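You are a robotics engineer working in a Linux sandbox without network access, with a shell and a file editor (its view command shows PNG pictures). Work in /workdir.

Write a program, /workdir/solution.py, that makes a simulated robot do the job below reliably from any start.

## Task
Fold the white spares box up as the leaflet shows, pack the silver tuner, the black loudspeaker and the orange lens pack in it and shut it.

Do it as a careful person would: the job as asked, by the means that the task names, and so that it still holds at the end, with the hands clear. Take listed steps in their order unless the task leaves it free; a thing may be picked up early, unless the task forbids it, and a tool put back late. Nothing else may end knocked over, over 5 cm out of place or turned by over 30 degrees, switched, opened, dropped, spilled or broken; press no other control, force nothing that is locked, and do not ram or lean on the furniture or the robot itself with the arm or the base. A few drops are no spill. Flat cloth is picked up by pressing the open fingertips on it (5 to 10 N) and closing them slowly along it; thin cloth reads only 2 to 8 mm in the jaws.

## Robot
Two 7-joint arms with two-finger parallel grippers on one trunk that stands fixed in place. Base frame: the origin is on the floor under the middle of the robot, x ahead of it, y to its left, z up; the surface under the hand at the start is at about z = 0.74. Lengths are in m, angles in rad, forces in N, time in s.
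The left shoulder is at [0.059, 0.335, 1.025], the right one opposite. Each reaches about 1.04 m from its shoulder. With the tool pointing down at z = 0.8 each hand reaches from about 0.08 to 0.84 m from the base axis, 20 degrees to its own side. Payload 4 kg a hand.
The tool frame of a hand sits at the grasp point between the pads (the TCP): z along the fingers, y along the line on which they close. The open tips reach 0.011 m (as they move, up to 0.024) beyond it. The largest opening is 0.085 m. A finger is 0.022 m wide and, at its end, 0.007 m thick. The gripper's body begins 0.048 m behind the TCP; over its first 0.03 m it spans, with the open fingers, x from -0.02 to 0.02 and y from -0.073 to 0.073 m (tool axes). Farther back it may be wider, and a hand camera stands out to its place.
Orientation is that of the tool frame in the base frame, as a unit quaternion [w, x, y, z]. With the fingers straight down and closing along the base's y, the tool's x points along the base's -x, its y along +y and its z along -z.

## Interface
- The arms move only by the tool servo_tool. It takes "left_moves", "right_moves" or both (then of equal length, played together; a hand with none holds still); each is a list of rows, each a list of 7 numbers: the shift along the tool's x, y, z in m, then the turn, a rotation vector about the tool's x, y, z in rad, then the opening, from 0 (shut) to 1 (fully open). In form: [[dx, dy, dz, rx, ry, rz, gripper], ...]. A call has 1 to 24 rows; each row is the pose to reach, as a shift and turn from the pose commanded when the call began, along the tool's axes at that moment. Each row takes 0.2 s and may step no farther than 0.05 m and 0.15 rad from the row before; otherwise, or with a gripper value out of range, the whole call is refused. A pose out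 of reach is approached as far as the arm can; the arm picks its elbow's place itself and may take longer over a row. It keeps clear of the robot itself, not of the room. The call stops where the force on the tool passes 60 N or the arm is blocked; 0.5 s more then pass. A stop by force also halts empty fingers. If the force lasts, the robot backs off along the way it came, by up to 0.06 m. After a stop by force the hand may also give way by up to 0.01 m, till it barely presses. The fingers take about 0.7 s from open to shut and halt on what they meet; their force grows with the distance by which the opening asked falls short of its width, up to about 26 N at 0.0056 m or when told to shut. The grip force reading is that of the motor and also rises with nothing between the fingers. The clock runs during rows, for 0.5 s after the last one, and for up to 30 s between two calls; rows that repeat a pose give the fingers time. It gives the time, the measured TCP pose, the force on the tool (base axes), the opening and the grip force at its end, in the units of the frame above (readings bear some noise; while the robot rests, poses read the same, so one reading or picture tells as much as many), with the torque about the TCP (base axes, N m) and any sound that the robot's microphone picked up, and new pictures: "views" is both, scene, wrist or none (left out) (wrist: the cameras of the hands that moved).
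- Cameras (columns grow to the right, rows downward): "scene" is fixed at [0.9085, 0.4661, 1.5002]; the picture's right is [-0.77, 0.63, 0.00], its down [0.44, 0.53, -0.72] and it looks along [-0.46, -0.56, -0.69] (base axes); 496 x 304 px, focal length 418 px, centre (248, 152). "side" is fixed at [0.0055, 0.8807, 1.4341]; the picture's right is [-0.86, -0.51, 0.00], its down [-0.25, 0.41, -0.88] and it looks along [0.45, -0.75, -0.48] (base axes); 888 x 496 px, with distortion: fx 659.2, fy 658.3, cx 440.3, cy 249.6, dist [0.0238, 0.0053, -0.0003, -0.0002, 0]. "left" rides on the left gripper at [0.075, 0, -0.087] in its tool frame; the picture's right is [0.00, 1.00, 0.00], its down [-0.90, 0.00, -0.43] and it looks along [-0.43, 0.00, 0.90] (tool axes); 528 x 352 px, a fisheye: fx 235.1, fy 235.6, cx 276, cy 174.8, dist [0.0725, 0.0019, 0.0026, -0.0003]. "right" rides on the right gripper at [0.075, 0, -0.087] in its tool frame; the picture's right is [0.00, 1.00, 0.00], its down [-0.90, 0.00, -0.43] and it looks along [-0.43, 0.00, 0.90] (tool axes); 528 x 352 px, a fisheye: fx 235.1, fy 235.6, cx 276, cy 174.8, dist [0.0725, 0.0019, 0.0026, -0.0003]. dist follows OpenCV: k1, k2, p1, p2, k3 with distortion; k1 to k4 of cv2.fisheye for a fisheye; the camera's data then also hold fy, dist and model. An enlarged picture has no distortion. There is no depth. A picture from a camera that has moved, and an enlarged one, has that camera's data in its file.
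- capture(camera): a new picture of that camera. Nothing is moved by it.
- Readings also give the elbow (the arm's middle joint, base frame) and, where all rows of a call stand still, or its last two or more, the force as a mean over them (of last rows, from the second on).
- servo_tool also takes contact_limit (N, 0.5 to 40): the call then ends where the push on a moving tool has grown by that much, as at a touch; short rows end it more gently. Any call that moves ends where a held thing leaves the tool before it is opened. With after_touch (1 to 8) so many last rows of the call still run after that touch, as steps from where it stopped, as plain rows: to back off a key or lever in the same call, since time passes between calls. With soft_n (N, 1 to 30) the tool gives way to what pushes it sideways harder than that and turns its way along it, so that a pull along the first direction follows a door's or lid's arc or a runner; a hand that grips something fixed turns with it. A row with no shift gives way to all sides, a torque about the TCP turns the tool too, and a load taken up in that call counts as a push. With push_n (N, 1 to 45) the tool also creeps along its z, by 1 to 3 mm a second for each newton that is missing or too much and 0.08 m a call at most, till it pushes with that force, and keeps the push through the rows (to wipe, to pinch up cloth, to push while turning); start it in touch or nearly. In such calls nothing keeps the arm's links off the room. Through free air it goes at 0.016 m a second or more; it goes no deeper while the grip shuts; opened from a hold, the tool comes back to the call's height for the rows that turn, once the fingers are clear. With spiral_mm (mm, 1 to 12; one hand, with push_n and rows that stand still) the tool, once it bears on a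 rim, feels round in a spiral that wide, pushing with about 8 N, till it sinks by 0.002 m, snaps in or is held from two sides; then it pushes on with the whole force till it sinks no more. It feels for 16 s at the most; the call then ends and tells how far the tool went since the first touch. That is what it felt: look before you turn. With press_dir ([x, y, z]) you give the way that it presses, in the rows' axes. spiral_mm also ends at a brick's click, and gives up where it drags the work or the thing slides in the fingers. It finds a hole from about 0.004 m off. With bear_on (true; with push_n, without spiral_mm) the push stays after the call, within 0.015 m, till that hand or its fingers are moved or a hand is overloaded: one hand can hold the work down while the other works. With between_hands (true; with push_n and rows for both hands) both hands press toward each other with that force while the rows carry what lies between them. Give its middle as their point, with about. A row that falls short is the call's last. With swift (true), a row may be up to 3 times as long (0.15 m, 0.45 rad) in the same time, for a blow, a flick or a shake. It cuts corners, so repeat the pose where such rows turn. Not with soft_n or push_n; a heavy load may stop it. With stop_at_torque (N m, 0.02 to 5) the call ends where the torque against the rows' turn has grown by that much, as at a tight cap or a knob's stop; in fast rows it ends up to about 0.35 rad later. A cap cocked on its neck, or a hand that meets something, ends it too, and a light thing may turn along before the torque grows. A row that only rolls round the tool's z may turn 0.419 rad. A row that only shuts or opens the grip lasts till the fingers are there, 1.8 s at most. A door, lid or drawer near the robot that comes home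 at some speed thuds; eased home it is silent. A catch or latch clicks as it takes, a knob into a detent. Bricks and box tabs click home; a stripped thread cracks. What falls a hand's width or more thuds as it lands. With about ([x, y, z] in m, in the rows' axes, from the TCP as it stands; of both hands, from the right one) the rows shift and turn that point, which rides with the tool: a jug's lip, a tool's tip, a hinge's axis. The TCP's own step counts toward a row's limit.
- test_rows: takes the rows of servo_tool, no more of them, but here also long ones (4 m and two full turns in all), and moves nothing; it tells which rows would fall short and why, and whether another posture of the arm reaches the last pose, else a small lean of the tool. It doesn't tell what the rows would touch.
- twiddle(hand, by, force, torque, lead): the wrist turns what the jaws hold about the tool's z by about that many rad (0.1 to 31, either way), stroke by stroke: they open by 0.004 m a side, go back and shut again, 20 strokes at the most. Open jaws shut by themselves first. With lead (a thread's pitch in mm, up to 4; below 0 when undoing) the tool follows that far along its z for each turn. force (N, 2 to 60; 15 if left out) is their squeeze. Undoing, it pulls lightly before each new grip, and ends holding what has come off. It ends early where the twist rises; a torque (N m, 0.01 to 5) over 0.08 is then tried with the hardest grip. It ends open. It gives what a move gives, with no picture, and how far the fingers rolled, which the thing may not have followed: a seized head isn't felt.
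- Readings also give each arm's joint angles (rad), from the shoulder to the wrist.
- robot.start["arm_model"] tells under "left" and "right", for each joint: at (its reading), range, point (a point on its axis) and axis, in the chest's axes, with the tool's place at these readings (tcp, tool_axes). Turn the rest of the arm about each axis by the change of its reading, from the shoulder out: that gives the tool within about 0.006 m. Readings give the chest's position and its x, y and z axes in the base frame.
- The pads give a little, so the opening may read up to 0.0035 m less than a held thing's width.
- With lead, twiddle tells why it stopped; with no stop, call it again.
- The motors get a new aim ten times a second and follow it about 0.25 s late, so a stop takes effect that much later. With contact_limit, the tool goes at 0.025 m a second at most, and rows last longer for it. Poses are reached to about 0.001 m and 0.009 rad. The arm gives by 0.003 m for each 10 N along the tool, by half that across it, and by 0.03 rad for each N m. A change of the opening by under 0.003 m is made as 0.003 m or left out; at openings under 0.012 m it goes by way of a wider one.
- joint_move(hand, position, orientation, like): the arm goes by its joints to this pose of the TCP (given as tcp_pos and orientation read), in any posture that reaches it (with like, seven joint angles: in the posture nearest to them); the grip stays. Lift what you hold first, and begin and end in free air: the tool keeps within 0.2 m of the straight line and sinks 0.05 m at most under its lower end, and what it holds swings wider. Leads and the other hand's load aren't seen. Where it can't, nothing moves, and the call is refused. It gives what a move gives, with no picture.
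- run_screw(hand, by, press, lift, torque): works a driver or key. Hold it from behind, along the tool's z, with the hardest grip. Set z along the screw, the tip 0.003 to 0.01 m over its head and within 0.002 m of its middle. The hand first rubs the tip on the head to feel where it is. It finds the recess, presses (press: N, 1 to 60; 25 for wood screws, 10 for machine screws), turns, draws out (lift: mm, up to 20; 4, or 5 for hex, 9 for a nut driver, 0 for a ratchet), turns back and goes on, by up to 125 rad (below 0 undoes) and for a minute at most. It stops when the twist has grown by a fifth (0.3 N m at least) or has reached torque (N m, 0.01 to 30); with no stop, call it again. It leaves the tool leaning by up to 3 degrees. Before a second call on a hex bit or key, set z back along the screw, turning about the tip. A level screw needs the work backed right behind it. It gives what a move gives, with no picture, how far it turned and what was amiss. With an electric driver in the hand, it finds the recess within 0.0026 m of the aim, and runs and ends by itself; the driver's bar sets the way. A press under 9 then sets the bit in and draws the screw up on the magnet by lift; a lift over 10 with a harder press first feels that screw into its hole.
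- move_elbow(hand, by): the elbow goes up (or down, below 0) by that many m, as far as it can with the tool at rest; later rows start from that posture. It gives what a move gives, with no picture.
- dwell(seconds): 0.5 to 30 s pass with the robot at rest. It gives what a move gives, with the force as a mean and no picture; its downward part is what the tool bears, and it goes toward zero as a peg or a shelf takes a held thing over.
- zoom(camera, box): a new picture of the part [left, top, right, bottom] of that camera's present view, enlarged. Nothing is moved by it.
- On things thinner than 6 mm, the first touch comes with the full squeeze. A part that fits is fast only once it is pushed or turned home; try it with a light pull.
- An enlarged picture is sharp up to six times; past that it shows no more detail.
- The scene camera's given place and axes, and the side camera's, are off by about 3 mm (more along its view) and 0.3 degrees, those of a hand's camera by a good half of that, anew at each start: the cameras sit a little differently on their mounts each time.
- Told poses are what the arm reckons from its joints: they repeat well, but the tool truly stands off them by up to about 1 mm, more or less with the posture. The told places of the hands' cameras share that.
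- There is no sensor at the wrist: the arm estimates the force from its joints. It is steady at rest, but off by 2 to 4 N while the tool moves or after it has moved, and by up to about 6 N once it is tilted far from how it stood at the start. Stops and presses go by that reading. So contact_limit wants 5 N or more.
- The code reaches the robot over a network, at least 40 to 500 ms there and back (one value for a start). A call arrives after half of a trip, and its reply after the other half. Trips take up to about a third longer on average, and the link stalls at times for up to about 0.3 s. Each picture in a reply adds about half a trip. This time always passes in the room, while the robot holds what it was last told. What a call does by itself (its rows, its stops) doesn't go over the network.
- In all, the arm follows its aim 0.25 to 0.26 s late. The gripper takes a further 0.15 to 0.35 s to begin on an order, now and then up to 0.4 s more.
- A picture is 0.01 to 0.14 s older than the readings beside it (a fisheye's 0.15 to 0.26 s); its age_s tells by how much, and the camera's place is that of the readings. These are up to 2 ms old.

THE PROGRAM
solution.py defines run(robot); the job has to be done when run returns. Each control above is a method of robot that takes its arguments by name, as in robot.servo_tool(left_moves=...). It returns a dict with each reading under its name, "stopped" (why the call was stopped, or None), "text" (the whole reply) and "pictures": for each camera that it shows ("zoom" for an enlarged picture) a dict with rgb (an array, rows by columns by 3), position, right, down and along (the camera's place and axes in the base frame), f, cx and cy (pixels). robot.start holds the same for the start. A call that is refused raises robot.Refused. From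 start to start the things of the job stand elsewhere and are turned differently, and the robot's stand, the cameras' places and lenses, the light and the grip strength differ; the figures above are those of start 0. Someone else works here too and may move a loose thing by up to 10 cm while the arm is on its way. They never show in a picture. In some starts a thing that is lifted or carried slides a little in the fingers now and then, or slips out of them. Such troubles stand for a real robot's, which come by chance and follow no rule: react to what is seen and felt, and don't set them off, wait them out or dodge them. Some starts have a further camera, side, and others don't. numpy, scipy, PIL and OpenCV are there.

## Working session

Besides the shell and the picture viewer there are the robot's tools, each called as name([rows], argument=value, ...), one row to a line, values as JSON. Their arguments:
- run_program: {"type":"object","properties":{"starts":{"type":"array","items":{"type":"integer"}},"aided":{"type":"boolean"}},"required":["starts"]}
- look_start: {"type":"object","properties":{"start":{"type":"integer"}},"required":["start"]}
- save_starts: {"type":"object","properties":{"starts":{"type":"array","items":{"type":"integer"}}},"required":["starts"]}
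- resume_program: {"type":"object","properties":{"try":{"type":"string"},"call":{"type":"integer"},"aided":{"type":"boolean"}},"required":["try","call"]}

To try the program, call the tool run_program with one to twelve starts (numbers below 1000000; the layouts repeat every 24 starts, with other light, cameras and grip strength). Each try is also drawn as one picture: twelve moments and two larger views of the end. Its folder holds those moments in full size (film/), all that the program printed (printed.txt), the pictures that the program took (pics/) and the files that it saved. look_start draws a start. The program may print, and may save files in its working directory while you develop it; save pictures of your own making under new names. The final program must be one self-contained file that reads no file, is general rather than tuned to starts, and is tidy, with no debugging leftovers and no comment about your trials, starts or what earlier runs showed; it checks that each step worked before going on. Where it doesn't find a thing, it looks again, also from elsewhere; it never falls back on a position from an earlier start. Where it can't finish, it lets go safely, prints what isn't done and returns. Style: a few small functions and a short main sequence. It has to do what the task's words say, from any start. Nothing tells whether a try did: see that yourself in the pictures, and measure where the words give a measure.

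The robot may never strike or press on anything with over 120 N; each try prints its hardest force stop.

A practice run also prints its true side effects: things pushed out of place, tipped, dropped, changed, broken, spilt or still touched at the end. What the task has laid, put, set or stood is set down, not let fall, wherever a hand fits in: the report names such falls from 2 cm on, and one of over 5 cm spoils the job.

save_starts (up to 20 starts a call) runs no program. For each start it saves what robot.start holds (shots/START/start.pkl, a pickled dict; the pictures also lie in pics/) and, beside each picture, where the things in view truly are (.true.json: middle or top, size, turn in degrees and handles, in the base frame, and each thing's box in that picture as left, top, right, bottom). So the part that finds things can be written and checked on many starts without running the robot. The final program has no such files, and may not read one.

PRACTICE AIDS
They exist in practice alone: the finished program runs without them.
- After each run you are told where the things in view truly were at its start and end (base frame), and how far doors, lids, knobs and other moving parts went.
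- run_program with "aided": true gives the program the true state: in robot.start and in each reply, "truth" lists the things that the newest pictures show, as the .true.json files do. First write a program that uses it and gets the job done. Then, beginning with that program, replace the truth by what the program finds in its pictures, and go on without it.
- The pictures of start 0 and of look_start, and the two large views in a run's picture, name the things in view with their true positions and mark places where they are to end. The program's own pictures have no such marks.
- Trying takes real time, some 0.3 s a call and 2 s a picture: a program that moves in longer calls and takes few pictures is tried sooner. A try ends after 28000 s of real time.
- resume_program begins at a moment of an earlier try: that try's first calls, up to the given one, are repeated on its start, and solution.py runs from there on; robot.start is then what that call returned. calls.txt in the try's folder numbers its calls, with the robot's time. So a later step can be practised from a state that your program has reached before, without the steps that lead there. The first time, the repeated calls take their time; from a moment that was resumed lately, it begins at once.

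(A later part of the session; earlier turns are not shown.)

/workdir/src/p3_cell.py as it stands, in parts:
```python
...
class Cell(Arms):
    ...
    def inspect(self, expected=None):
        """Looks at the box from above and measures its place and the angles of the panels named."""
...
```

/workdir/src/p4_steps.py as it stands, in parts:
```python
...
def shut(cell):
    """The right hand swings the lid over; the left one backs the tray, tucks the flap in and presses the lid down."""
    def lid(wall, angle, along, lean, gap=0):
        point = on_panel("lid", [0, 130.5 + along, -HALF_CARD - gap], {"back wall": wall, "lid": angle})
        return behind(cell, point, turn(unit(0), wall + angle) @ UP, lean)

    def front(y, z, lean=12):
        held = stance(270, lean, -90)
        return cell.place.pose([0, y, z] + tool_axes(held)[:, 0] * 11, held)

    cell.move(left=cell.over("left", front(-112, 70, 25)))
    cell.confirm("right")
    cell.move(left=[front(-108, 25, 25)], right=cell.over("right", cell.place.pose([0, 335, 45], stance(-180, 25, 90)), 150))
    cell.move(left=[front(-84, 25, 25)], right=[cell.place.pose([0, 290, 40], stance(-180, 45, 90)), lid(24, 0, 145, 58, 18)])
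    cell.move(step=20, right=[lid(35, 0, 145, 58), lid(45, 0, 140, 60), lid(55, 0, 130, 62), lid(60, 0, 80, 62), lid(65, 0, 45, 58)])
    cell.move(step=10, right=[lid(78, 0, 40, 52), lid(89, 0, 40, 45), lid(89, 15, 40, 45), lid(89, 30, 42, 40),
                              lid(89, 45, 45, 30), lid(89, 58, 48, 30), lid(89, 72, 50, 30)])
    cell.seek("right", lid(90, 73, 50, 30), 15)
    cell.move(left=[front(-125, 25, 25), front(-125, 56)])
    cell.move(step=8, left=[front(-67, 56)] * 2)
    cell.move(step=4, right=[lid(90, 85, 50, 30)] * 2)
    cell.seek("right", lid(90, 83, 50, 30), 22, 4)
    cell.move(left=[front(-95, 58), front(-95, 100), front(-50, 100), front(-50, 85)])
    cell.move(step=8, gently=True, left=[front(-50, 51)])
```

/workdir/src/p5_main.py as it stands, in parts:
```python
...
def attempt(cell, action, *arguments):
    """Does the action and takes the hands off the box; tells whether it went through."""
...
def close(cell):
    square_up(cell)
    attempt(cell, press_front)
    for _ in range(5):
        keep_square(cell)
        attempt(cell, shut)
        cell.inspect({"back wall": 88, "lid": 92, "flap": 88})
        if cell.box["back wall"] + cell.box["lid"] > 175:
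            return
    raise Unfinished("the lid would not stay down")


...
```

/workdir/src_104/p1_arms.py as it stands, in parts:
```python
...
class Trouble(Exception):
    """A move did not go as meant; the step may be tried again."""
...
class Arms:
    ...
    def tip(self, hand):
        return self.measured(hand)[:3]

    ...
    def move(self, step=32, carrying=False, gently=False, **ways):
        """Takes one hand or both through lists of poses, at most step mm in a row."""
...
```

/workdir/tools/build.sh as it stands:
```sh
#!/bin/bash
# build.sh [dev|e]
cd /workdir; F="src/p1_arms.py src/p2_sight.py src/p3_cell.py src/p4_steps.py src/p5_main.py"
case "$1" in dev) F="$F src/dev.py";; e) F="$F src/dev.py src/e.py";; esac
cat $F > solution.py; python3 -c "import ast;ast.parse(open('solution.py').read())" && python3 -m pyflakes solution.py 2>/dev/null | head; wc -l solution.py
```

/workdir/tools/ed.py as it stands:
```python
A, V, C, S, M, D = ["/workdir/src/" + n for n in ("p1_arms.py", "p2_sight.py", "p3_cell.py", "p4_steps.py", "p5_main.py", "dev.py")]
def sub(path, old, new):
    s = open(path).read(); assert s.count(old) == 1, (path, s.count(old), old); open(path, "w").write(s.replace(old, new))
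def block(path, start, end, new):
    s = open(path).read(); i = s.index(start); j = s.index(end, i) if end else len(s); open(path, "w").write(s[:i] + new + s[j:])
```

```bash
cd /workdir; python3 - <<'EOF'
import sys; sys.path.insert(0, "tools")
from ed import *
sub(S, '''    cell.move(step=8, gently=True, left=[front(-50, 51)])
''', '''    cell.move(step=8, gently=True, left=[front(-50, 51)])
    if cell.tip("left")[2] > 52:
        raise Trouble("the lid has not gone all the way down")
''')
sub(M, '''        attempt(cell, shut)
        cell.inspect({"back wall": 88, "lid": 92, "flap": 88})
        if cell.box["back wall"] + cell.box["lid"] > 175:
''', '''        pressed = attempt(cell, shut)
        cell.inspect({"back wall": 88, "lid": 92, "flap": 88})
        if pressed and cell.box["back wall"] + cell.box["lid"] > 171:
''')
EOF
grep -h -A1 "shut:.*L\[.,-6[01],[45][0-9]\]" runs/10[05]_*/log.txt | grep -E "shut" | cut -c1-50; sh tools/build.sh dev
```

```text
[308] 738s shut:1033: L[0,-61,50]F[1,-1,3]w0 R[2,2
[246] 546s shut:1033: L[0,-60,49]F[0,0,4]w0 R[2,22
[264] 590s shut:1033: L[0,-60,48]F[0,-1,1]w0 R[0,2
[273] 593s shut:1033: L[1,-60,48]F[0,0,2]w0 R[3,22
[310] 653s shut:1052: L[1,-61,49]F[-2,0,3]w0 R[4,2
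[276] 580s shut:1052: L[0,-61,57]F[2,1,5]w0 R[4,22
[294] 622s shut:1052: L[0,-61,47]F[2,0,1]w0 R[0,26
[302] 564s shut:1052: L[0,-61,48]F[0,0,2]w0 R[6,22
[333] 611s shut:1052: L[0,-61,48]F[0,-2,2]w0 R[5,2
1321 solution.py
```

run_program(starts=[40,41,43,47,34,29], aided=true)

```text
start 40: the program ran to its end; ended at 638 s after 279 calls; force stops 0; side effects: none; picture: runs/111_start40/film.png
truly, at the start (base frame, m): white spares box middle [0.59, -0.095, 0.741], turned 156.0 degrees; silver tuner middle [0.728, 0.106, 0.748], turned -11.0 degrees; white spares box inside top [0.589, -0.096, 0.743], turned 156.0 degrees; black loudspeaker middle [0.589, 0.147, 0.749], turned 180.0 degrees; orange lens pack middle [0.866, 0.017, 0.75], turned -45.0 degrees; white spares box lid middle [0.506, -0.284, 0.741], turned to -0.0 degrees (shut 90.0, open 0.0); white spares box right lid wing middle [0.412, -0.246, 0.741], turned to 0.0 degrees (shut 90.0, open 0.0); black panel frame middle [0.566, 0.315, 0.744], turned -90.0 degrees; white spares box back wall middle [0.547, -0.192, 0.741], turned to -0.0 degrees (shut 90.0, open 0.0); white spares box lid flap middle [0.467, -0.372, 0.741], turned to 0.0 degrees (shut 90.0, open 0.0); white spares box right back ear middle [0.446, -0.146, 0.741], turned to 0.0 degrees (shut 90.0, open 0.0); white spares box left lid wing middle [0.597, -0.328, 0.741], turned to 0.0 degrees (shut 90.0, open 0.0); white spares box left back ear middle [0.648, -0.237, 0.741], turned to 0.0 degrees (shut 90.0, open 0.0); white spares box right side middle [0.488, -0.05, 0.741], turned to 0.0 degrees (shut 90.0, open 0.0); small diffuser middle [0.746, 0.305, 0.761], turned -90.0 degrees; white spares box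 right front ear middle [0.532, 0.048, 0.741], turned to -0.0 degrees (shut 90.0, open 0.0)
truly, at the end (base frame, m): white spares box middle [0.545, -0.012, 0.741], turned 180.0 degrees; silver tuner middle [0.584, 0.006, 0.751], turned 0.0 degrees; white spares box inside top [0.545, -0.014, 0.743], turned 180.0 degrees; black loudspeaker middle [0.543, -0.051, 0.752], turned -180.0 degrees; orange lens pack middle [0.507, 0.007, 0.753], turned 0.0 degrees; black panel frame middle [0.566, 0.315, 0.744], turned -90.0 degrees; white spares box right back ear middle [0.485, -0.09, 0.766], turned to 89.5 degrees (shut 90.0, open 0.0); white spares box back wall middle [0.544, -0.095, 0.766], turned to 87.6 degrees (shut 90.0, open 0.0); white spares box wall top middle [0.545, 0.066, 0.791], turned to 87.9 degrees (shut 90.0, open 0.0); white spares box front wall middle [0.545, 0.069, 0.766], turned to 89.4 degrees (shut 90.0, open 0.0); white spares box right lid wing middle [0.466, -0.016, 0.769], turned to 98.4 degrees (shut 90.0, open 0.0); white spares box inner wall middle [0.545, 0.062, 0.767], turned to 91.3 degrees (shut 90.0, open 0.0); white spares box lid middle [0.545, -0.019, 0.788], turned to 94.4 degrees (shut 90.0, open 0.0); white spares box left front ear middle [0.603, 0.066, 0.766], turned to 89.6 degrees (shut 90.0, open 0.0); white spares box right side middle [0.458, -0.012, 0.766], turned to 89.6 degrees (shut 90.0, open 0.0); white spares box lid flap middle [0.545, 0.058, 0.765], turned to 85.3 degrees (shut 90.0, open 0.0)
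truly, parts that move: white spares box lid turns from 90 (shut) to 0 (open) degrees: -0 at the start, -0.9 to 94.4 on the way, 94.4 at the end; white spares box right lid wing turns from 90 (shut) to 0 (open) degrees: 0 at the start, 0 to 168.9 on the way, 98.4 at the end; white spares box back wall turns from 90 (shut) to 0 (open) degrees: -0 at the start, -2.1 to 90.5 on the way, 87.6 at the end; white spares box lid flap turns from 90 (shut) to 0 (open) degrees: 0 at the start, 0 to 107 on the way, 85.3 at the end; white spares box right back ear turns from 90 (shut) to 0 (open) degrees: 0 at the start, -77.8 to 169.4 on the way, 89.5 at the end; white spares box left lid wing turns from 90 (shut) to 0 (open) degrees: 0 at the start, 0 to 168.9 on the way, 98.9 at the end; white spares box left back ear turns from 90 (shut) to 0 (open) degrees: 0 at the start, -78.9 to 168.2 on the way, 89.5 at the end; white spares box right side turns from 90 (shut) to 0 (open) degrees: 0 at the start, -0.1 to 160.8 on the way, 89.6 at the end
The box is folded, packed and shut.

start 41: the program ran to its end; ended at 619 s after 319 calls; force stops 0; side effects: none; picture: runs/111_start41/film.png
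truly, at the start (base frame, m): white spares box middle [0.603, -0.179, 0.741], turned -142.0 degrees; silver tuner middle [0.774, -0.064, 0.748], turned 39.0 degrees; white spares box inside top [0.604, -0.18, 0.743], turned -142.0 degrees; black loudspeaker middle [0.656, 0.114, 0.749], turned 104.0 degrees; orange lens pack middle [0.865, 0.106, 0.75], turned -131.0 degrees; white spares box right side middle [0.516, -0.248, 0.741], turned to 0.0 degrees (shut 90.0, open 0.0); white spares box right front ear middle [0.45, -0.163, 0.741], turned to -0.0 degrees (shut 90.0, open 0.0); white spares box right back ear middle [0.582, -0.33, 0.741], turned to 0.0 degrees (shut 90.0, open 0.0); white spares box front wall middle [0.537, -0.095, 0.741], turned to -0.0 degrees (shut 90.0, open 0.0); white spares box back wall middle [0.669, -0.262, 0.741], turned to -0.0 degrees (shut 90.0, open 0.0); white spares box wall top middle [0.52, -0.073, 0.741], turned to -0.0 degrees (shut 90.0, open 0.0); black panel frame middle [0.566, 0.365, 0.744], turned -90.0 degrees; white spares box inner wall middle [0.503, -0.052, 0.741], turned to 0.0 degrees (shut 90.0, open 0.0); white spares box left front ear middle [0.624, -0.025, 0.741], turned to -0.0 degrees (shut 90.0, open 0.0); white spares box right lid wing middle [0.655, -0.406, 0.741], turned to 0.0 degrees (shut 90.0, open 0.0); white spares box left side middle [0.69, -0.11, 0.741], turned to 0.0 degrees (shut 90.0, open 0.0)
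truly, at the end (base frame, m): white spares box middle [0.553, -0.016, 0.741], turned 180.0 degrees; silver tuner middle [0.593, 0.005, 0.751], turned 0.0 degrees; white spares box inside top [0.553, -0.018, 0.743], turned 180.0 degrees; black loudspeaker middle [0.553, -0.055, 0.752], turned -179.0 degrees; orange lens pack middle [0.516, 0.004, 0.753], turned 180.0 degrees; black panel frame middle [0.566, 0.365, 0.744], turned -90.0 degrees; white spares box right back ear middle [0.493, -0.094, 0.766], turned to 89.4 degrees (shut 90.0, open 0.0); white spares box wall top middle [0.553, 0.063, 0.79], turned to 92.5 degrees (shut 90.0, open 0.0); white spares box back wall middle [0.552, -0.098, 0.766], turned to 87.6 degrees (shut 90.0, open 0.0); white spares box front wall middle [0.553, 0.066, 0.766], turned to 89.4 degrees (shut 90.0, open 0.0); white spares box inner wall middle [0.553, 0.059, 0.766], turned to 86.7 degrees (shut 90.0, open 0.0); white spares box right lid wing middle [0.473, -0.02, 0.769], turned to 98.1 degrees (shut 90.0, open 0.0); white spares box left front ear middle [0.61, 0.062, 0.766], turned to 89.6 degrees (shut 90.0, open 0.0); white spares box lid flap middle [0.553, 0.054, 0.765], turned to 85.2 degrees (shut 90.0, open 0.0); white spares box right front ear middle [0.496, 0.063, 0.766], turned to 89.6 degrees (shut 90.0, open 0.0); white spares box lid middle [0.553, -0.023, 0.788], turned to 94.5 degrees (shut 90.0, open 0.0)
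truly, parts that move: white spares box right side turns from 90 (shut) to 0 (open) degrees: 0 at the start, -0.1 to 160.6 on the way, 90 at the end; white spares box right front ear turns from 90 (shut) to 0 (open) degrees: -0 at the start, -77.4 to 168.2 on the way, 89.6 at the end; white spares box right back ear turns from 90 (shut) to 0 (open) degrees: 0 at the start, -77.4 to 168 on the way, 89.4 at the end; white spares box front wall turns from 90 (shut) to 0 (open) degrees: -0 at the start, -0 to 90.8 on the way, 89.4 at the end; white spares box back wall turns from 90 (shut) to 0 (open) degrees: -0 at the start, -2.1 to 90.5 on the way, 87.6 at the end; white spares box wall top turns from 90 (shut) to 0 (open) degrees: -0 at the start, -0 to 97.7 on the way, 92.5 at the end; white spares box inner wall turns from 90 (shut) to 0 (open) degrees: 0 at the start, 0 to 107.9 on the way, 86.7 at the end; white spares box left front ear turns from 90 (shut) to 0 (open) degrees: -0 at the start, -78.4 to 169.3 on the way, 89.6 at the end
The box is folded, packed and shut.

start 43: the program ran to its end; ended at 338 s after 199 calls; force stops 0; side effects: none; picture: runs/111_start43/film.png
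truly, at the start (base frame, m): white spares box middle [0.637, -0.215, 0.741], turned -166.0 degrees; silver tuner middle [0.731, 0.062, 0.748], turned -29.0 degrees; white spares box inside top [0.637, -0.217, 0.743], turned -166.0 degrees; black loudspeaker middle [0.811, 0.142, 0.749], turned 87.0 degrees; orange lens pack middle [0.631, 0.024, 0.75], turned 88.0 degrees; white spares box right side middle [0.529, -0.242, 0.741], turned to 0.0 degrees (shut 90.0, open 0.0); white spares box right back ear middle [0.555, -0.345, 0.741], turned to 0.0 degrees (shut 90.0, open 0.0); white spares box right front ear middle [0.503, -0.138, 0.741], turned to -0.0 degrees (shut 90.0, open 0.0); white spares box front wall middle [0.611, -0.112, 0.741], turned to -0.0 degrees (shut 90.0, open 0.0); white spares box back wall middle [0.663, -0.318, 0.741], turned to -0.0 degrees (shut 90.0, open 0.0); white spares box wall top middle [0.604, -0.085, 0.741], turned to -0.0 degrees (shut 90.0, open 0.0); white spares box right lid wing middle [0.59, -0.444, 0.741], turned to 0.0 degrees (shut 90.0, open 0.0); white spares box inner wall middle [0.598, -0.058, 0.741], turned to 0.0 degrees (shut 90.0, open 0.0); white spares box lid middle [0.687, -0.416, 0.741], turned to 0.0 degrees (shut 90.0, open 0.0); white spares box left side middle [0.745, -0.188, 0.741], turned to 0.0 degrees (shut 90.0, open 0.0); white spares box left back ear middle [0.77, -0.291, 0.741], turned to 0.0 degrees (shut 90.0, open 0.0)
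truly, at the end (base frame, m): white spares box middle [0.601, -0.156, 0.742], turned -179.0 degrees; silver tuner middle [0.731, 0.062, 0.748], turned -29.0 degrees; white spares box inside top [0.602, -0.157, 0.743], turned -179.0 degrees; black loudspeaker middle [0.811, 0.142, 0.749], turned 87.0 degrees; orange lens pack middle [0.631, 0.024, 0.75], turned 88.0 degrees; white spares box inner wall middle [0.6, -0.026, 0.783], turned to 59.0 degrees (shut 90.0, open 0.0); white spares box right back ear middle [0.543, -0.237, 0.767], turned to 85.1 degrees (shut 90.0, open 0.0); white spares box wall top middle [0.6, -0.024, 0.757], turned to 25.4 degrees (shut 90.0, open 0.0); white spares box right side middle [0.514, -0.157, 0.766], turned to 88.4 degrees (shut 90.0, open 0.0); white spares box front wall middle [0.6, -0.05, 0.748], turned to 15.5 degrees (shut 90.0, open 0.0); white spares box back wall middle [0.603, -0.262, 0.742], turned to -0.0 degrees (shut 90.0, open 0.0); white spares box left front ear middle [0.659, -0.073, 0.767], turned to 83.5 degrees (shut 90.0, open 0.0); white spares box right lid wing middle [0.504, -0.368, 0.742], turned to 0.4 degrees (shut 90.0, open 0.0); white spares box right front ear middle [0.542, -0.075, 0.767], turned to 82.9 degrees (shut 90.0, open 0.0); white spares box left back ear middle [0.663, -0.235, 0.767], turned to 84.8 degrees (shut 90.0, open 0.0); white spares box lid middle [0.604, -0.363, 0.741], turned to 0.0 degrees (shut 90.0, open 0.0)
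truly, parts that move: white spares box right side turns from 90 (shut) to 0 (open) degrees: 0 at the start, -0.1 to 160.6 on the way, 88.4 at the end; white spares box right back ear turns from 90 (shut) to 0 (open) degrees: 0 at the start, -77.3 to 167.3 on the way, 85.1 at the end; white spares box right front ear turns from 90 (shut) to 0 (open) degrees: -0 at the start, -77.3 to 164 on the way, 82.9 at the end; white spares box front wall turns from 90 (shut) to 0 (open) degrees: -0 at the start, -0.1 to 92.3 on the way, 15.5 at the end; white spares box back wall turns from 90 (shut) to 0 (open) degrees: -0 at the start, -1.4 to 1 on the way, -0 at the end; white spares box wall top turns from 90 (shut) to 0 (open) degrees: -0 at the start, -0 to 59.2 on the way, 25.4 at the end; white spares box right lid wing turns from 90 (shut) to 0 (open) degrees: 0 at the start, 0 to 0.4 on the way, 0.4 at the end; white spares box inner wall turns from 90 (shut) to 0 (open) degrees: 0 at the start, 0 to 125.6 on the way, 59 at the end
Stopped: the box cannot be made out. Not done: folding the tray, folding the lid, packing, shutting the box

start 47: the program ran to its end; ended at 578 s after 292 calls; force stops 0; side effects: none; picture: runs/111_start47/film.png
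truly, at the start (base frame, m): white spares box middle [0.684, -0.292, 0.741], turned 171.0 degrees; silver tuner middle [0.556, 0.004, 0.748], turned 174.0 degrees; white spares box inside top [0.684, -0.293, 0.743], turned 171.0 degrees; black loudspeaker middle [0.761, 0.003, 0.749], turned -141.0 degrees; orange lens pack middle [0.535, 0.084, 0.75], turned 167.0 degrees; white spares box right back ear middle [0.559, -0.38, 0.741], turned to 0.0 degrees (shut 90.0, open 0.0); white spares box right side middle [0.574, -0.275, 0.741], turned to 0.0 degrees (shut 90.0, open 0.0); white spares box right lid wing middle [0.553, -0.485, 0.741], turned to 0.0 degrees (shut 90.0, open 0.0); white spares box back wall middle [0.668, -0.397, 0.741], turned to -0.0 degrees (shut 90.0, open 0.0); white spares box right front ear middle [0.59, -0.169, 0.741], turned to -0.0 degrees (shut 90.0, open 0.0); white spares box lid middle [0.653, -0.497, 0.741], turned to 0.0 degrees (shut 90.0, open 0.0); white spares box front wall middle [0.7, -0.187, 0.741], turned to -0.0 degrees (shut 90.0, open 0.0); white spares box wall top middle [0.704, -0.159, 0.741], turned to -0.0 degrees (shut 90.0, open 0.0); white spares box left back ear middle [0.778, -0.413, 0.741], turned to 0.0 degrees (shut 90.0, open 0.0); white spares box lid flap middle [0.639, -0.592, 0.741], turned to 0.0 degrees (shut 90.0, open 0.0); white spares box left side middle [0.794, -0.308, 0.741], turned to 0.0 degrees (shut 90.0, open 0.0)
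truly, at the end (base frame, m): white spares box middle [0.546, -0.077, 0.741], turned 180.0 degrees; silver tuner middle [0.575, -0.06, 0.751], turned 180.0 degrees; white spares box inside top [0.546, -0.079, 0.743], turned 180.0 degrees; black loudspeaker middle [0.544, -0.117, 0.752], turned 179.0 degrees; orange lens pack middle [0.506, -0.059, 0.753], turned 180.0 degrees; black panel frame middle [0.566, 0.265, 0.744], turned -90.0 degrees; white spares box right back ear middle [0.486, -0.156, 0.766], turned to 89.5 degrees (shut 90.0, open 0.0); white spares box back wall middle [0.545, -0.16, 0.766], turned to 87.6 degrees (shut 90.0, open 0.0); white spares box wall top middle [0.546, 0.001, 0.791], turned to 86.4 degrees (shut 90.0, open 0.0); white spares box front wall middle [0.546, 0.005, 0.766], turned to 89.4 degrees (shut 90.0, open 0.0); white spares box right lid wing middle [0.466, -0.082, 0.769], turned to 97.3 degrees (shut 90.0, open 0.0); white spares box inner wall middle [0.546, -0.003, 0.767], turned to 92.8 degrees (shut 90.0, open 0.0); white spares box lid middle [0.546, -0.084, 0.788], turned to 94.5 degrees (shut 90.0, open 0.0); white spares box right side middle [0.459, -0.077, 0.766], turned to 89.6 degrees (shut 90.0, open 0.0); white spares box right front ear middle [0.488, 0.001, 0.766], turned to 89.6 degrees (shut 90.0, open 0.0); white spares box left front ear middle [0.603, 0.001, 0.766], turned to 89.6 degrees (shut 90.0, open 0.0)
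truly, parts that move: white spares box right back ear turns from 90 (shut) to 0 (open) degrees: 0 at the start, -78.3 to 170.4 on the way, 89.5 at the end; white spares box right side turns from 90 (shut) to 0 (open) degrees: 0 at the start, -0.1 to 160.9 on the way, 89.6 at the end; white spares box right lid wing turns from 90 (shut) to 0 (open) degrees: 0 at the start, -0.1 to 167.8 on the way, 97.3 at the end; white spares box back wall turns from 90 (shut) to 0 (open) degrees: -0 at the start, -2.2 to 90.5 on the way, 87.6 at the end; white spares box right front ear turns from 90 (shut) to 0 (open) degrees: -0 at the start, -78.3 to 168.9 on the way, 89.6 at the end; white spares box lid turns from 90 (shut) to 0 (open) degrees: 0 at the start, -1 to 94.5 on the way, 94.5 at the end; white spares box front wall turns from 90 (shut) to 0 (open) degrees: -0 at the start, -0.1 to 91.7 on the way, 89.4 at the end; white spares box wall top turns from 90 (shut) to 0 (open) degrees: -0 at the start, -0 to 91 on the way, 86.4 at the end
The box is folded, packed and shut.

start 34: the program ran to its end; ended at 561 s after 267 calls; force stops 0; side effects: none; picture: runs/111_start34/film.png
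truly, at the start (base frame, m): white spares box middle [0.627, -0.091, 0.741], turned -170.0 degrees; silver tuner middle [0.494, 0.158, 0.748], turned 156.0 degrees; white spares box inside top [0.627, -0.093, 0.743], turned -170.0 degrees; black loudspeaker middle [0.457, 0.229, 0.749], turned -164.0 degrees; orange lens pack middle [0.726, 0.119, 0.75], turned 176.0 degrees; white spares box right side middle [0.517, -0.111, 0.741], turned to 0.0 degrees (shut 90.0, open 0.0); white spares box right back ear middle [0.536, -0.215, 0.741], turned to 0.0 degrees (shut 90.0, open 0.0); white spares box back wall middle [0.645, -0.196, 0.741], turned to -0.0 degrees (shut 90.0, open 0.0); white spares box right lid wing middle [0.564, -0.316, 0.741], turned to 0.0 degrees (shut 90.0, open 0.0); white spares box right front ear middle [0.499, -0.005, 0.741], turned to -0.0 degrees (shut 90.0, open 0.0); white spares box lid middle [0.663, -0.296, 0.741], turned to 0.0 degrees (shut 90.0, open 0.0); white spares box front wall middle [0.609, 0.013, 0.741], turned to -0.0 degrees (shut 90.0, open 0.0); white spares box wall top middle [0.604, 0.041, 0.741], turned to -0.0 degrees (shut 90.0, open 0.0); white spares box left side middle [0.736, -0.072, 0.741], turned to 0.0 degrees (shut 90.0, open 0.0); white spares box left back ear middle [0.754, -0.176, 0.741], turned to 0.0 degrees (shut 90.0, open 0.0); white spares box inner wall middle [0.599, 0.068, 0.741], turned to 0.0 degrees (shut 90.0, open 0.0)
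truly, at the end (base frame, m): white spares box middle [0.558, 0.035, 0.741], turned 180.0 degrees; silver tuner middle [0.592, 0.051, 0.751], turned 179.0 degrees; white spares box inside top [0.558, 0.034, 0.743], turned 180.0 degrees; black loudspeaker middle [0.559, -0.005, 0.752], turned 180.0 degrees; orange lens pack middle [0.523, 0.052, 0.753], turned 180.0 degrees; white spares box right back ear middle [0.499, -0.043, 0.766], turned to 89.4 degrees (shut 90.0, open 0.0); white spares box wall top middle [0.558, 0.114, 0.791], turned to 89.4 degrees (shut 90.0, open 0.0); white spares box back wall middle [0.558, -0.047, 0.766], turned to 87.6 degrees (shut 90.0, open 0.0); black panel frame middle [0.516, 0.465, 0.744], turned -90.0 degrees; white spares box front wall middle [0.558, 0.117, 0.766], turned to 89.4 degrees (shut 90.0, open 0.0); white spares box right lid wing middle [0.479, 0.031, 0.77], turned to 97.6 degrees (shut 90.0, open 0.0); white spares box inner wall middle [0.558, 0.11, 0.766], turned to 89.8 degrees (shut 90.0, open 0.0); white spares box right side middle [0.471, 0.036, 0.766], turned to 89.5 degrees (shut 90.0, open 0.0); white spares box lid middle [0.558, 0.028, 0.788], turned to 94.0 degrees (shut 90.0, open 0.0); white spares box left front ear middle [0.616, 0.113, 0.766], turned to 89.6 degrees (shut 90.0, open 0.0); white spares box lid flap middle [0.558, 0.105, 0.766], turned to 85.7 degrees (shut 90.0, open 0.0)
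truly, parts that move: white spares box right side turns from 90 (shut) to 0 (open) degrees: 0 at the start, 0 to 160.4 on the way, 89.5 at the end; white spares box right back ear turns from 90 (shut) to 0 (open) degrees: 0 at the start, -77.1 to 165.7 on the way, 89.4 at the end; white spares box back wall turns from 90 (shut) to 0 (open) degrees: -0 at the start, -2.1 to 90.5 on the way, 87.6 at the end; white spares box right lid wing turns from 90 (shut) to 0 (open) degrees: 0 at the start, 0 to 167.8 on the way, 97.6 at the end; white spares box right front ear turns from 90 (shut) to 0 (open) degrees: -0 at the start, -77.2 to 168.6 on the way, 89.6 at the end; white spares box lid turns from 90 (shut) to 0 (open) degrees: 0 at the start, -0.9 to 94 on the way, 94 at the end; white spares box front wall turns from 90 (shut) to 0 (open) degrees: -0 at the start, -0 to 92.4 on the way, 89.4 at the end; white spares box wall top turns from 90 (shut) to 0 (open) degrees: -0 at the start, -0 to 92.1 on the way, 89.4 at the end
The box is folded, packed and shut.

start 29: the program ran to its end; ended at 581 s after 289 calls; force stops 0; side effects: none; picture: runs/111_start29/film.png
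truly, at the start (base frame, m): white spares box middle [0.543, -0.268, 0.741], turned 146.0 degrees; silver tuner middle [0.552, 0.082, 0.748], turned 99.0 degrees; white spares box inside top [0.542, -0.27, 0.743], turned 146.0 degrees; black loudspeaker middle [0.695, -0.048, 0.749], turned 148.0 degrees; orange lens pack middle [0.672, 0.052, 0.75], turned 174.0 degrees; small diffuser middle [0.646, 0.305, 0.761], turned -90.0 degrees; white spares box right back ear middle [0.392, -0.295, 0.741], turned to 0.0 degrees (shut 90.0, open 0.0); white spares box back wall middle [0.484, -0.357, 0.741], turned to -0.0 degrees (shut 90.0, open 0.0); white spares box right side middle [0.45, -0.207, 0.741], turned to 0.0 degrees (shut 90.0, open 0.0); white spares box inner wall middle [0.632, -0.133, 0.741], turned to 0.0 degrees (shut 90.0, open 0.0); white spares box right front ear middle [0.509, -0.117, 0.741], turned to -0.0 degrees (shut 90.0, open 0.0); white spares box wall top middle [0.617, -0.156, 0.741], turned to -0.0 degrees (shut 90.0, open 0.0); white spares box right lid wing middle [0.342, -0.388, 0.741], turned to 0.0 degrees (shut 90.0, open 0.0); white spares box lid middle [0.428, -0.441, 0.741], turned to 0.0 degrees (shut 90.0, open 0.0); white spares box left back ear middle [0.577, -0.418, 0.741], turned to 0.0 degrees (shut 90.0, open 0.0); white spares box front wall middle [0.601, -0.18, 0.741], turned to -0.0 degrees (shut 90.0, open 0.0)
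truly, at the end (base frame, m): white spares box middle [0.5, -0.072, 0.741], turned -180.0 degrees; silver tuner middle [0.531, -0.054, 0.751], turned -179.0 degrees; white spares box inside top [0.5, -0.074, 0.743], turned -180.0 degrees; black loudspeaker middle [0.5, -0.112, 0.752], turned -180.0 degrees; orange lens pack middle [0.464, -0.053, 0.753], turned 180.0 degrees; black panel frame middle [0.466, 0.315, 0.744], turned -90.0 degrees; white spares box right back ear middle [0.441, -0.151, 0.766], turned to 89.4 degrees (shut 90.0, open 0.0); white spares box back wall middle [0.5, -0.155, 0.766], turned to 87.6 degrees (shut 90.0, open 0.0); white spares box wall top middle [0.499, 0.006, 0.791], turned to 89.2 degrees (shut 90.0, open 0.0); white spares box lid middle [0.5, -0.079, 0.788], turned to 94.1 degrees (shut 90.0, open 0.0); white spares box left back ear middle [0.559, -0.15, 0.766], turned to 89.4 degrees (shut 90.0, open 0.0); small diffuser middle [0.646, 0.305, 0.761], turned -90.0 degrees; white spares box front wall middle [0.499, 0.01, 0.766], turned to 89.4 degrees (shut 90.0, open 0.0); white spares box inner wall middle [0.499, 0.002, 0.766], turned to 90.0 degrees (shut 90.0, open 0.0); white spares box left front ear middle [0.557, 0.006, 0.766], turned to 89.6 degrees (shut 90.0, open 0.0); white spares box lid flap middle [0.499, -0.002, 0.766], turned to 85.7 degrees (shut 90.0, open 0.0)
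truly, parts that move: white spares box right back ear turns from 90 (shut) to 0 (open) degrees: 0 at the start, -78.1 to 168.4 on the way, 89.4 at the end; white spares box back wall turns from 90 (shut) to 0 (open) degrees: -0 at the start, -2.2 to 90.5 on the way, 87.6 at the end; white spares box right side turns from 90 (shut) to 0 (open) degrees: 0 at the start, 0 to 160.9 on the way, 89.4 at the end; white spares box inner wall turns from 90 (shut) to 0 (open) degrees: 0 at the start, 0 to 128.6 on the way, 90 at the end; white spares box right front ear turns from 90 (shut) to 0 (open) degrees: -0 at the start, -78.1 to 169.2 on the way, 89.6 at the end; white spares box wall top turns from 90 (shut) to 0 (open) degrees: -0 at the start, -0 to 91.9 on the way, 89.2 at the end; white spares box right lid wing turns from 90 (shut) to 0 (open) degrees: 0 at the start, 0 to 170.3 on the way, 98 at the end; white spares box lid turns from 90 (shut) to 0 (open) degrees: 0 at the start, -1 to 94.1 on the way, 94.1 at the end
The box is folded, packed and shut.
```

```bash
cd /workdir; grep -nE "raise_front|roll_front|FIT|heard|>|sweep_ear:.*F.*FE" runs/111_start43/log.txt | awk -F'[][]' '$2>=85 || /heard|>/' | sed -E 's/ box\[[^ ]*//; s/^[0-9]+://; s/R\[[^]]*\]//' | cut -c1-130 | tail -75
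```

```text
[88] 167s raise_front:844: L[-17,-206,17]F[-1,0,1]w0 F[1,-1,32]w0 
[89] 169s raise_front:845: L[-19,-196,0]F[2,-13,4]w0 F[1,0,33]w0 
[90] 172s raise_front:846: L[-19,-171,46]F[1,-10,9]w0 F[0,1,32]w0 WT=42 IW=20 
[91] 176s raise_front:847: L[-17,-197,8]F[-1,-2,2]w0 F[1,0,33]w0 WT=17 IW=6 
[92] 180s raise_front:850: L[-18,-77,59]F[-1,-6,4]w53 F[1,0,33]w0 NFE=106 FW=92 WT=33 IW=14 FFE=98 
[93] 182s roll_front:867: L[-17,-66,52]F[0,-6,7]w47 F[1,0,33]w0 NFE=110 WT=47 IW=18 FS=80 FFE=102 
[94] 183s roll_front:867: L[-18,-65,47]F[1,-5,12]w46g4 F[1,0,32]w0 WT=55 IW=23 FS=82 FFE=105 
[95] 185s roll_front:867: L[-18,-66,45]F[4,-6,18]w38g6 F[0,1,32]w0 NFE=106 WT=46 IW=47 
[96] 187s roll_front:867: L[-18,-70,46]F[6,-10,24]w27g21 F[0,1,32]w0 NFE=102 WT=31 IW=73 FFE=100 
[97] 188s roll_front:867: L[-17,-73,22]F[1,-7,6]w23g8 F[0,0,32]w0 NS=87 NFE=92 WT=54 IW=99 FS=87 FFE=92 
[98] 190s roll_front:867: L[-17,-68,15]F[-1,-4,6]w34 F[1,1,33]w0 FW=90 WT=51 IW=94 
[99] 192s roll_front:867: L[-16,-65,6]F[-1,3,1]w42g18 F[1,0,32]w0 NFE=89 FW=84 WT=29 IW=99 FFE=89 
[100] 193s roll_front:867: L[-16,-64,6]F[-4,8,-4]w42g23 F[1,0,33]w0 WT=23 IW=105 
[101] 194s roll_front:867: L[-15,-66,5]F[-2,9,-7]w40g21 F[2,-3,32]w0 WT=19 IW=111 
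[102] 196s roll_front:867: L[-14,-66,4]F[-4,12,-11]w40g24 F[3,-7,33]w0 IW=114 
[103] 197s roll_front:867: L[-14,-67,4]F[-5,14,-13]w40g23 F[4,-10,35]w0 WT=17 
[104] 198s roll_front:867: L[-13,-68,3]F[-7,18,-13]w40g23 F[4,-14,34]w0 IW=117 
[105] 199s roll_front:869: L[-13,-68,3]F[-7,21,-14]w39g22 F[5,-16,34]w0 NS=88 FS=88 
[106] 202s roll_front:871: L[-18,-79,10]F[0,0,-2]w39g21 F[2,-2,-1]w0 
[107] 204s roll_front:873: L[-19,-79,10]F[-2,-2,-2]w36g21 F[2,0,5]w0 FW=86 WT=19 IW=121 
[108] 206s roll_front:873: L[-18,-80,11]F[-1,-4,1]w16g14 F[1,1,-3]w0 FW=91 WT=47 IW=125 
[109] 208s roll_front:873: L[-18,-82,11]F[-2,-5,1]w11g12 F[2,4,5]w0 WT=58 IW=121 
[110] 209s roll_front:873: L[-18,-82,11]F[-1,-5,1]w11g12 F[1,4,9]w0 
[111] 210s roll_front:873: L[-18,-82,11]F[0,-5,2]w11g12 F[-1,6,16]w0 
[112] 211s roll_front:877: L[-18,-78,13]F[-1,0,0]w85 F[4,-1,6]w0 FW=89 WT=46 IW=111 
[113] 213s roll_front:878: L[-18,-78,13]F[-1,-1,0]w85 F[1,-1,0]w0 NFE=86 FW=55 WT=32 IW=73 
[116] FIT inspect:553 q0.67 at 586.2,-213.9,176.2 err -3.9,-2.3,1.2 FW 40(52) WT 52(32) IW 63(72) 
[118] FIT confirm:564 q0.64 at 584.7,-210.9,176.2 err -5.3,0.7,1.2 
[121] 232s raise_front:849: L[-17,-165,8]F[0,-2,3]w0 F[0,-1,30]w0 
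[122] 237s raise_front:850: L[-18,-76,58]F[1,-4,1]w52 F[0,-1,30]w0 NS=87 NFE=88 FW=73 
[123] 238s roll_front:867: L[-18,-68,50]F[-1,-4,3]w46 F[0,-1,30]w0 FW=86 
[124] 240s roll_front:867: L[-18,-69,39]F[0,-6,3]w44 F[0,-1,30]w0 FW=84 
[125] 242s roll_front:867: L[-19,-68,32]F[-1,-3,4]w38 F[0,-1,30]w0 NFE=89 FW=87 WT=36 IW=86 
[126] 243s roll_front:867: L[-18,-72,27]F[-3,-3,2]w29 F[0,-1,30]w0 WT=41 IW=100 
[127] 244s roll_front:867: L[-19,-70,23]F[1,-6,7]w29g4 F[0,-1,30]w0 FW=90 WT=43 
[128] 246s roll_front:867: L[-19,-70,15]F[0,-5,6]w32g4 F[0,-1,30]w0 FW=88 IW=106 
[129] 247s roll_front:867: L[-19,-68,6]F[-5,-1,2]w40g22 F[0,-1,31]w0 FW=86 WT=20 IW=112 
[130] 248s roll_front:867: L[-19,-68,5]F[-7,3,-2]w40g21 F[1,-1,31]w0 WT=18 IW=115 
[131] 250s roll_front:867: L[-17,-69,4]F[-6,6,-5]w39g24 F[2,-3,32]w0 WT=16 IW=119 
[132] 251s roll_front:867: L[-16,-69,4]F[-5,9,-9]w38g24 F[2,-4,32]w0 IW=120 
[133] 252s roll_front:867: L[-15,-70,5]F[-4,10,-10]w38g22 F[2,-5,31]w0 NS=88 
[134] 253s roll_front:867: L[-15,-70,5]F[-6,14,-11]w38g22 F[3,-6,33]w0 IW=122 
[135] 254s roll_front:869: L[-14,-71,4]F[-6,14,-10]w38g20 F[4,-8,32]w0 
[136] 257s roll_front:871: L[-19,-80,10]F[-1,0,-2]w37g24 F[2,-2,-1]w0 
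[137] 259s roll_front:873: L[-19,-81,11]F[-1,-3,1]w17g15 F[0,1,-2]w0 FW=91 WT=47 IW=126 
[138] 261s roll_front:873: L[-19,-82,10]F[0,-4,0]w13g16 F[1,3,3]w0 WT=58 IW=121 
[139] 262s roll_front:873: L[-19,-81,10]F[0,-5,0]w13g17 F[0,2,6]w0 
[140] 263s roll_front:873: L[-19,-81,10]F[1,-5,0]w13g17 F[-2,5,12]w0 
[141] 264s roll_front:873: L[-19,-81,11]F[2,-6,1]w13g16 F[-3,6,18]w0 
[142] 266s roll_front:877: L[-18,-78,13]F[-2,0,0]w85 F[2,1,10]w0 NS=87 FW=89 WT=46 IW=109 
[143] 268s roll_front:878: L[-18,-78,13]F[-3,0,0]w85 F[2,-2,1]w0 NFE=85 FW=55 WT=33 IW=73 
[146] FIT inspect:553 q0.71 at 565.1,-193.9,169.8 err -4.6,-0.5,1.4 FW 52(52) WT 20(33) IW 82(73) 
[148] FIT confirm:564 q0.68 at 565.6,-194.9,169.8 err -4.0,-1.5,1.5 
[154] FIT inspect:553 q0.23 at 603.5,-189.0,180.0 err 0.3,11.8,0.0 
[156] FIT inspect:553 q0.45 at 604.4,-201.4,180.0 err 1.3,-0.6,-0.1 
[158] FIT confirm:564 q0.50 at 604.4,-201.4,180.0 err 1.2,-0.6,0.0 
[164] FIT inspect:553 q0.38 at 598.5,-157.5,181.9 err -2.9,0.4,0.9 
[166] FIT inspect:553 q0.46 at 604.1,-160.0,180.5 err 2.8,-2.1,-0.4 
[168] FIT confirm:564 q0.51 at 603.6,-158.5,180.5 err 2.2,-0.5,-0.3 
[174] FIT inspect:553 q0.40 at 598.5,-157.3,181.9 err -2.9,-0.9,0.8 
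[176] FIT inspect:553 q0.47 at 602.9,-157.0,180.9 err 1.5,-0.6,-0.2 
[178] FIT confirm:564 q0.49 at 602.4,-157.0,180.9 err 1.0,-0.6,-0.1 
[184] FIT inspect:553 q0.44 at 601.0,-156.0,181.5 err -0.4,-0.4,0.5 
[186] FIT inspect:553 q0.45 at 605.4,-155.8,180.0 err 4.0,-0.1,-1.0 
[188] FIT confirm:564 q0.53 at 605.4,-156.8,180.0 err 4.0,-1.2,-1.0 
[194] FIT inspect:553 q0.42 at 598.2,-156.5,182.0 err -3.1,-0.9,1.0 
[196] FIT inspect:553 q0.41 at 601.6,-156.3,181.0 err 0.3,-0.6,-0.0 
[198] FIT inspect:553 q0.44 at 603.6,-156.0,180.5 err 2.3,-0.3,-0.5 
```

```bash
cd /workdir; grep -E "^\[(9[7-9]|10[0-9]|11[0-3]|13[4-9]|14[0-3])\]" runs/111_start43/log.txt | sed -E 's/ [0-9]+s roll_front:[0-9]+://' | cut -c1-150; for r in 111_start40 111_start47; do echo == $r; grep -E "roll_front|raise_front|heard" runs/$r/log.txt | sed -E 's/ [0-9]+s (roll|raise)_front:[0-9]+://' | cut -c1-150 | sed -n 3,24p; done
```

```text
[97] L[-17,-73,22]F[1,-7,6]w23g8 R[-13,30,5]F[0,0,32]w0 box[1,-2,1]y-1t0 NS=87 NFE=92 WT=54 IW=99 FS=87 FFE=92 
[98] L[-17,-68,15]F[-1,-4,6]w34 R[-13,30,5]F[1,1,33]w0 box[1,-2,1]y-1t0 FW=90 WT=51 IW=94 
[99] L[-16,-65,6]F[-1,3,1]w42g18 R[-13,30,5]F[1,0,32]w0 box[1,-2,1]y-1t0 NFE=89 FW=84 WT=29 IW=99 FFE=89 
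[100] L[-16,-64,6]F[-4,8,-4]w42g23 R[-13,30,5]F[1,0,33]w0 box[1,-2,1]y-1t0 WT=23 IW=105 
[101] L[-15,-66,5]F[-2,9,-7]w40g21 R[-13,30,5]F[2,-3,32]w0 box[1,-1,1]y0t0 WT=19 IW=111 
[102] L[-14,-66,4]F[-4,12,-11]w40g24 R[-13,30,5]F[3,-7,33]w0 box[2,0,1]y0t0 IW=114 
[103] L[-14,-67,4]F[-5,14,-13]w40g23 R[-13,30,5]F[4,-10,35]w0 box[2,-1,2]y0t0 WT=17 
[104] L[-13,-68,3]F[-7,18,-13]w40g23 R[-13,30,5]F[4,-14,34]w0 box[2,-1,2]y1t0 IW=117 
[105] L[-13,-68,3]F[-7,21,-14]w39g22 R[-13,30,5]F[5,-16,34]w0 box[2,-1,1]y1t0 NS=88 FS=88 
[106] L[-18,-79,10]F[0,0,-2]w39g21 R[63,-76,61]F[2,-2,-1]w0 box[-2,-12,10]y1t1 
[107] L[-19,-79,10]F[-2,-2,-2]w36g21 R[63,-76,51]F[2,0,5]w0 box[-4,-12,10]y-1t5 FW=86 WT=19 IW=121 
[108] L[-18,-80,11]F[-1,-4,1]w16g14 R[63,-74,40]F[1,1,-3]w0 box[2,-5,9]y-6t5 FW=91 WT=47 IW=125 
[109] L[-18,-82,11]F[-2,-5,1]w11g12 R[62,-73,37]F[2,4,5]w0 box[0,-4,10]y-5t5 WT=58 IW=121 
[110] L[-18,-82,11]F[-1,-5,1]w11g12 R[59,-73,33]F[1,4,9]w0 box[1,-4,9]y-5t5 
[111] L[-18,-82,11]F[0,-5,2]w11g12 R[58,-73,30]F[-1,6,16]w0 box[1,-4,9]y-5t5 
[112] L[-18,-78,13]F[-1,0,0]w85 R[63,-77,24]F[4,-1,6]w0 box[12,-21,1]y-5t0 FW=89 WT=46 IW=111 
[113] L[-18,-78,13]F[-1,-1,0]w85 R[95,10,90]F[1,-1,0]w0 box[15,-12,1]y-7t0 NFE=86 FW=55 WT=32 IW=73 
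[134] L[-15,-70,5]F[-6,14,-11]w38g22 R[-14,31,5]F[3,-6,33]w0 box[-3,-2,2]y1t1 IW=122 
[135] L[-14,-71,4]F[-6,14,-10]w38g20 R[-14,31,5]F[4,-8,32]w0 box[-2,-2,2]y2t0 
[136] L[-19,-80,10]F[-1,0,-2]w37g24 R[63,-76,61]F[2,-2,-1]w0 box[-6,-11,9]y1t0 
[137] L[-19,-81,11]F[-1,-3,1]w17g15 R[63,-75,47]F[0,1,-2]w0 box[0,-6,8]y-6t4 FW=91 WT=47 IW=126 
[138] L[-19,-82,10]F[0,-4,0]w13g16 R[62,-75,43]F[1,3,3]w0 box[0,-4,8]y-6t4 WT=58 IW=121 
[139] L[-19,-81,10]F[0,-5,0]w13g17 R[60,-75,39]F[0,2,6]w0 box[0,-4,8]y-6t4 
[140] L[-19,-81,10]F[1,-5,0]w13g17 R[58,-74,34]F[-2,5,12]w0 box[0,-4,8]y-6t4 
[141] L[-19,-81,11]F[2,-6,1]w13g16 R[56,-74,31]F[-3,6,18]w0 box[1,-4,8]y-6t4 
[142] L[-18,-78,13]F[-2,0,0]w85 R[63,-77,24]F[2,1,10]w0 box[13,-21,2]y-5t0 NS=87 FW=89 WT=46 IW=109 
[143] L[-18,-78,13]F[-3,0,0]w85 R[95,10,89]F[2,-2,1]w0 box[15,-12,1]y-7t0 NFE=85 FW=55 WT=33 IW=73 
== 111_start40
[98] L[-16,-169,43]F[1,-7,7]w0 R[-14,29,5]F[1,1,33]w0 box[0,-1,1]y0t0 IW=41 WT=24 
[99] L[-15,-196,8]F[0,1,1]w0 R[-14,29,5]F[1,1,33]w0 box[0,-1,1]y0t0 IW=17 WT=9 
[100] L[-16,-76,58]F[0,-4,2]w53 R[-14,29,5]F[1,1,32]w0 box[0,-1,1]y0t0 NFE=97 IW=32 WT=21 FW=91 FFE=95 
[101] L[-16,-67,51]F[1,-1,4]w47 R[-14,29,5]F[1,1,32]w0 box[0,-1,1]y0t0 IW=40 WT=33 
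[102] L[-16,-66,41]F[-1,-2,7]w46 R[-14,29,5]F[1,1,32]w0 box[0,-1,1]y0t0 NFE=100 WT=53 FFE=97 
[103] L[-16,-66,37]F[3,-1,8]w40 R[-14,29,5]F[1,1,32]w0 box[0,-1,1]y0t0 NFE=96 IW=66 WT=50 FFE=94 
[104] L[-16,-68,30]F[0,-1,7]w29 R[-14,29,5]F[1,1,32]w0 box[0,-1,1]y0t0 NFE=93 IW=84 FS=86 
[105] L[-17,-68,23]F[0,-3,8]w29g3 R[-14,29,5]F[1,1,32]w0 box[0,-1,1]y0t0 IW=95 FFE=92 
[106] L[-15,-66,14]F[0,-1,4]w34 R[-14,29,5]F[1,1,32]w0 box[0,-1,1]y0t0 NFE=91 IW=96 
[107] L[-16,-66,7]F[-1,-1,3]w34 R[-14,29,5]F[1,1,33]w0 box[0,-1,1]y0t0 IW=98 WT=47 FW=89 FFE=90 
[109] L[-16,-69,6]F[-3,1,-1]w32g7 R[-14,29,4]F[4,2,35]w0 box[-1,-1,1]y0t0 NS=87 NFE=90 IW=115 WT=33 
[111] L[-15,-73,8]F[-1,2,-2]w25 R[-14,29,4]F[5,2,37]w0 box[0,-2,1]y0t0 IW=119 FS=87 WT=40 
[112] L[-15,-77,11]F[3,-3,1]w17g11 R[-14,29,4]F[5,2,37]w0 box[0,-2,1]y0t0 IW=124 WT=45 FW=90 
[113] L[-15,-77,12]F[1,1,0]w19g5 R[-14,29,4]F[5,2,37]w0 box[-1,-2,1]y0t0 
[114] L[-15,-80,11]F[-2,4,0]w15g5 R[-14,29,4]F[5,2,37]w0 box[-1,-2,1]y0t0 IW=122 WT=52 
[115] L[-15,-81,10]F[-1,2,1]w12g10 R[-14,29,4]F[5,2,37]w0 box[-1,-2,1]y0t0 WT=59 
[116] L[-15,-81,10]F[0,1,3]w12g10 R[62,-78,61]F[2,1,2]w0 box[-1,-3,1]y0t0 IW=120 
[117] L[-15,-81,10]F[-1,1,2]w12g10 R[62,-77,55]F[6,3,19]w0 box[-1,-3,1]y0t0 WT=60 
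[118] L[-16,-82,9]F[-2,1,1]w12g10 R[62,-77,54]F[8,5,31]w0 box[-1,-3,2]y0t0 IW=114 WT=65 
   > heard: click, click
[119] L[-16,-82,8]F[-2,0,-1]w12g10 R[62,-77,52]F[12,8,43]w0 box[-1,-3,2]y0t0 NS=89 IW=98 FS=89 WT=83 
[120] L[-15,-78,11]F[-1,0,-1]w85 R[61,-81,52]F[10,3,38]w0 box[-2,-3,6]y0t4 BW=-2 IW=90 WT=91 
== 111_start47
[104] L[-16,-171,43]F[2,-6,7]w0 R[-14,29,5]F[1,1,32]w0 box[0,1,1]y0t0 WT=36 IW=24 
[105] L[-14,-197,7]F[-1,1,0]w0 R[-14,29,5]F[2,1,32]w0 box[0,1,1]y0t0 WT=14 IW=8 
[106] L[-13,-76,58]F[-1,-1,0]w54 R[-14,29,5]F[1,1,32]w0 box[0,1,1]y0t0 NFE=104 FW=92 WT=31 IW=16 FFE=99 
[107] L[-14,-66,50]F[0,0,4]w47 R[-14,29,5]F[1,2,31]w0 box[0,1,1]y0t0 WT=49 IW=20 
[108] L[-13,-64,44]F[2,-1,8]w46g3 R[-14,29,5]F[1,1,31]w0 box[0,1,1]y0t0 IW=39 
[109] L[-14,-65,43]F[3,-2,16]w39g5 R[-14,29,5]F[2,2,34]w0 box[0,1,1]y0t0 NFE=99 WT=42 IW=62 FFE=98 
[111] L[-15,-69,26]F[0,4,3]w28 R[-14,29,5]F[2,1,35]w0 box[0,1,1]y0t0 NS=86 NFE=89 FW=88 WT=48 FS=86 IW=93 FFE=89 
[112] L[-15,-69,19]F[-1,2,4]w28 R[-14,29,5]F[2,1,35]w0 box[0,1,1]y0t0 IW=100 
[113] L[-15,-67,9]F[1,3,2]w34 R[-14,29,5]F[3,1,35]w0 box[0,1,1]y0t0 WT=47 
[114] L[-15,-66,3]F[0,5,0]w34 R[-14,29,5]F[3,2,35]w0 box[0,1,1]y0t0 WT=44 IW=102 
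[115] L[-14,-68,3]F[-1,7,-3]w30 R[-14,29,5]F[3,1,35]w0 box[0,1,1]y0t0 WT=42 IW=108 
[116] L[-14,-70,3]F[-2,11,1]w26g4 R[-14,29,5]F[3,1,36]w0 box[0,1,1]y0t0 FW=89 IW=115 
[118] L[-12,-74,7]F[3,4,-4]w20 R[-14,29,5]F[3,3,36]w0 box[-1,0,1]y0t0 IW=122 
[120] L[-15,-76,11]F[-1,3,-2]w18 R[-14,29,5]F[1,2,34]w0 box[-1,-1,1]y0t0 WT=45 
[121] L[-14,-78,12]F[-2,5,0]w14g4 R[-14,29,5]F[1,2,34]w0 box[-1,-1,1]y0t0 NS=88 WT=50 FS=88 
[122] L[-14,-80,10]F[-1,1,3]w9g13 R[-14,29,5]F[1,2,34]w0 box[-1,-1,1]y0t0 WT=58 
[123] L[-14,-80,10]F[0,1,4]w9g12 R[63,-77,61]F[1,0,-1]w0 box[-1,0,1]y0t0 WT=60 IW=120 
[124] L[-14,-80,10]F[-1,2,4]w10g12 R[62,-77,55]F[6,2,18]w0 box[-1,0,1]y0t0 
[125] L[-14,-80,10]F[-2,2,3]w10g13 R[62,-77,55]F[9,4,31]w0 box[-1,0,2]y0t0 WT=61 IW=118 
   > heard: click, click
[126] L[-15,-80,8]F[-3,3,1]w10g14 R[62,-77,52]F[12,4,43]w0 box[-2,-1,2]y0t0 WT=81 IW=99 
[127] L[-14,-77,12]F[1,3,0]w85 R[62,-79,52]F[10,2,40]w0 box[-2,-1,4]y0t2 NS=89 WT=91 FS=89 IW=90 
```

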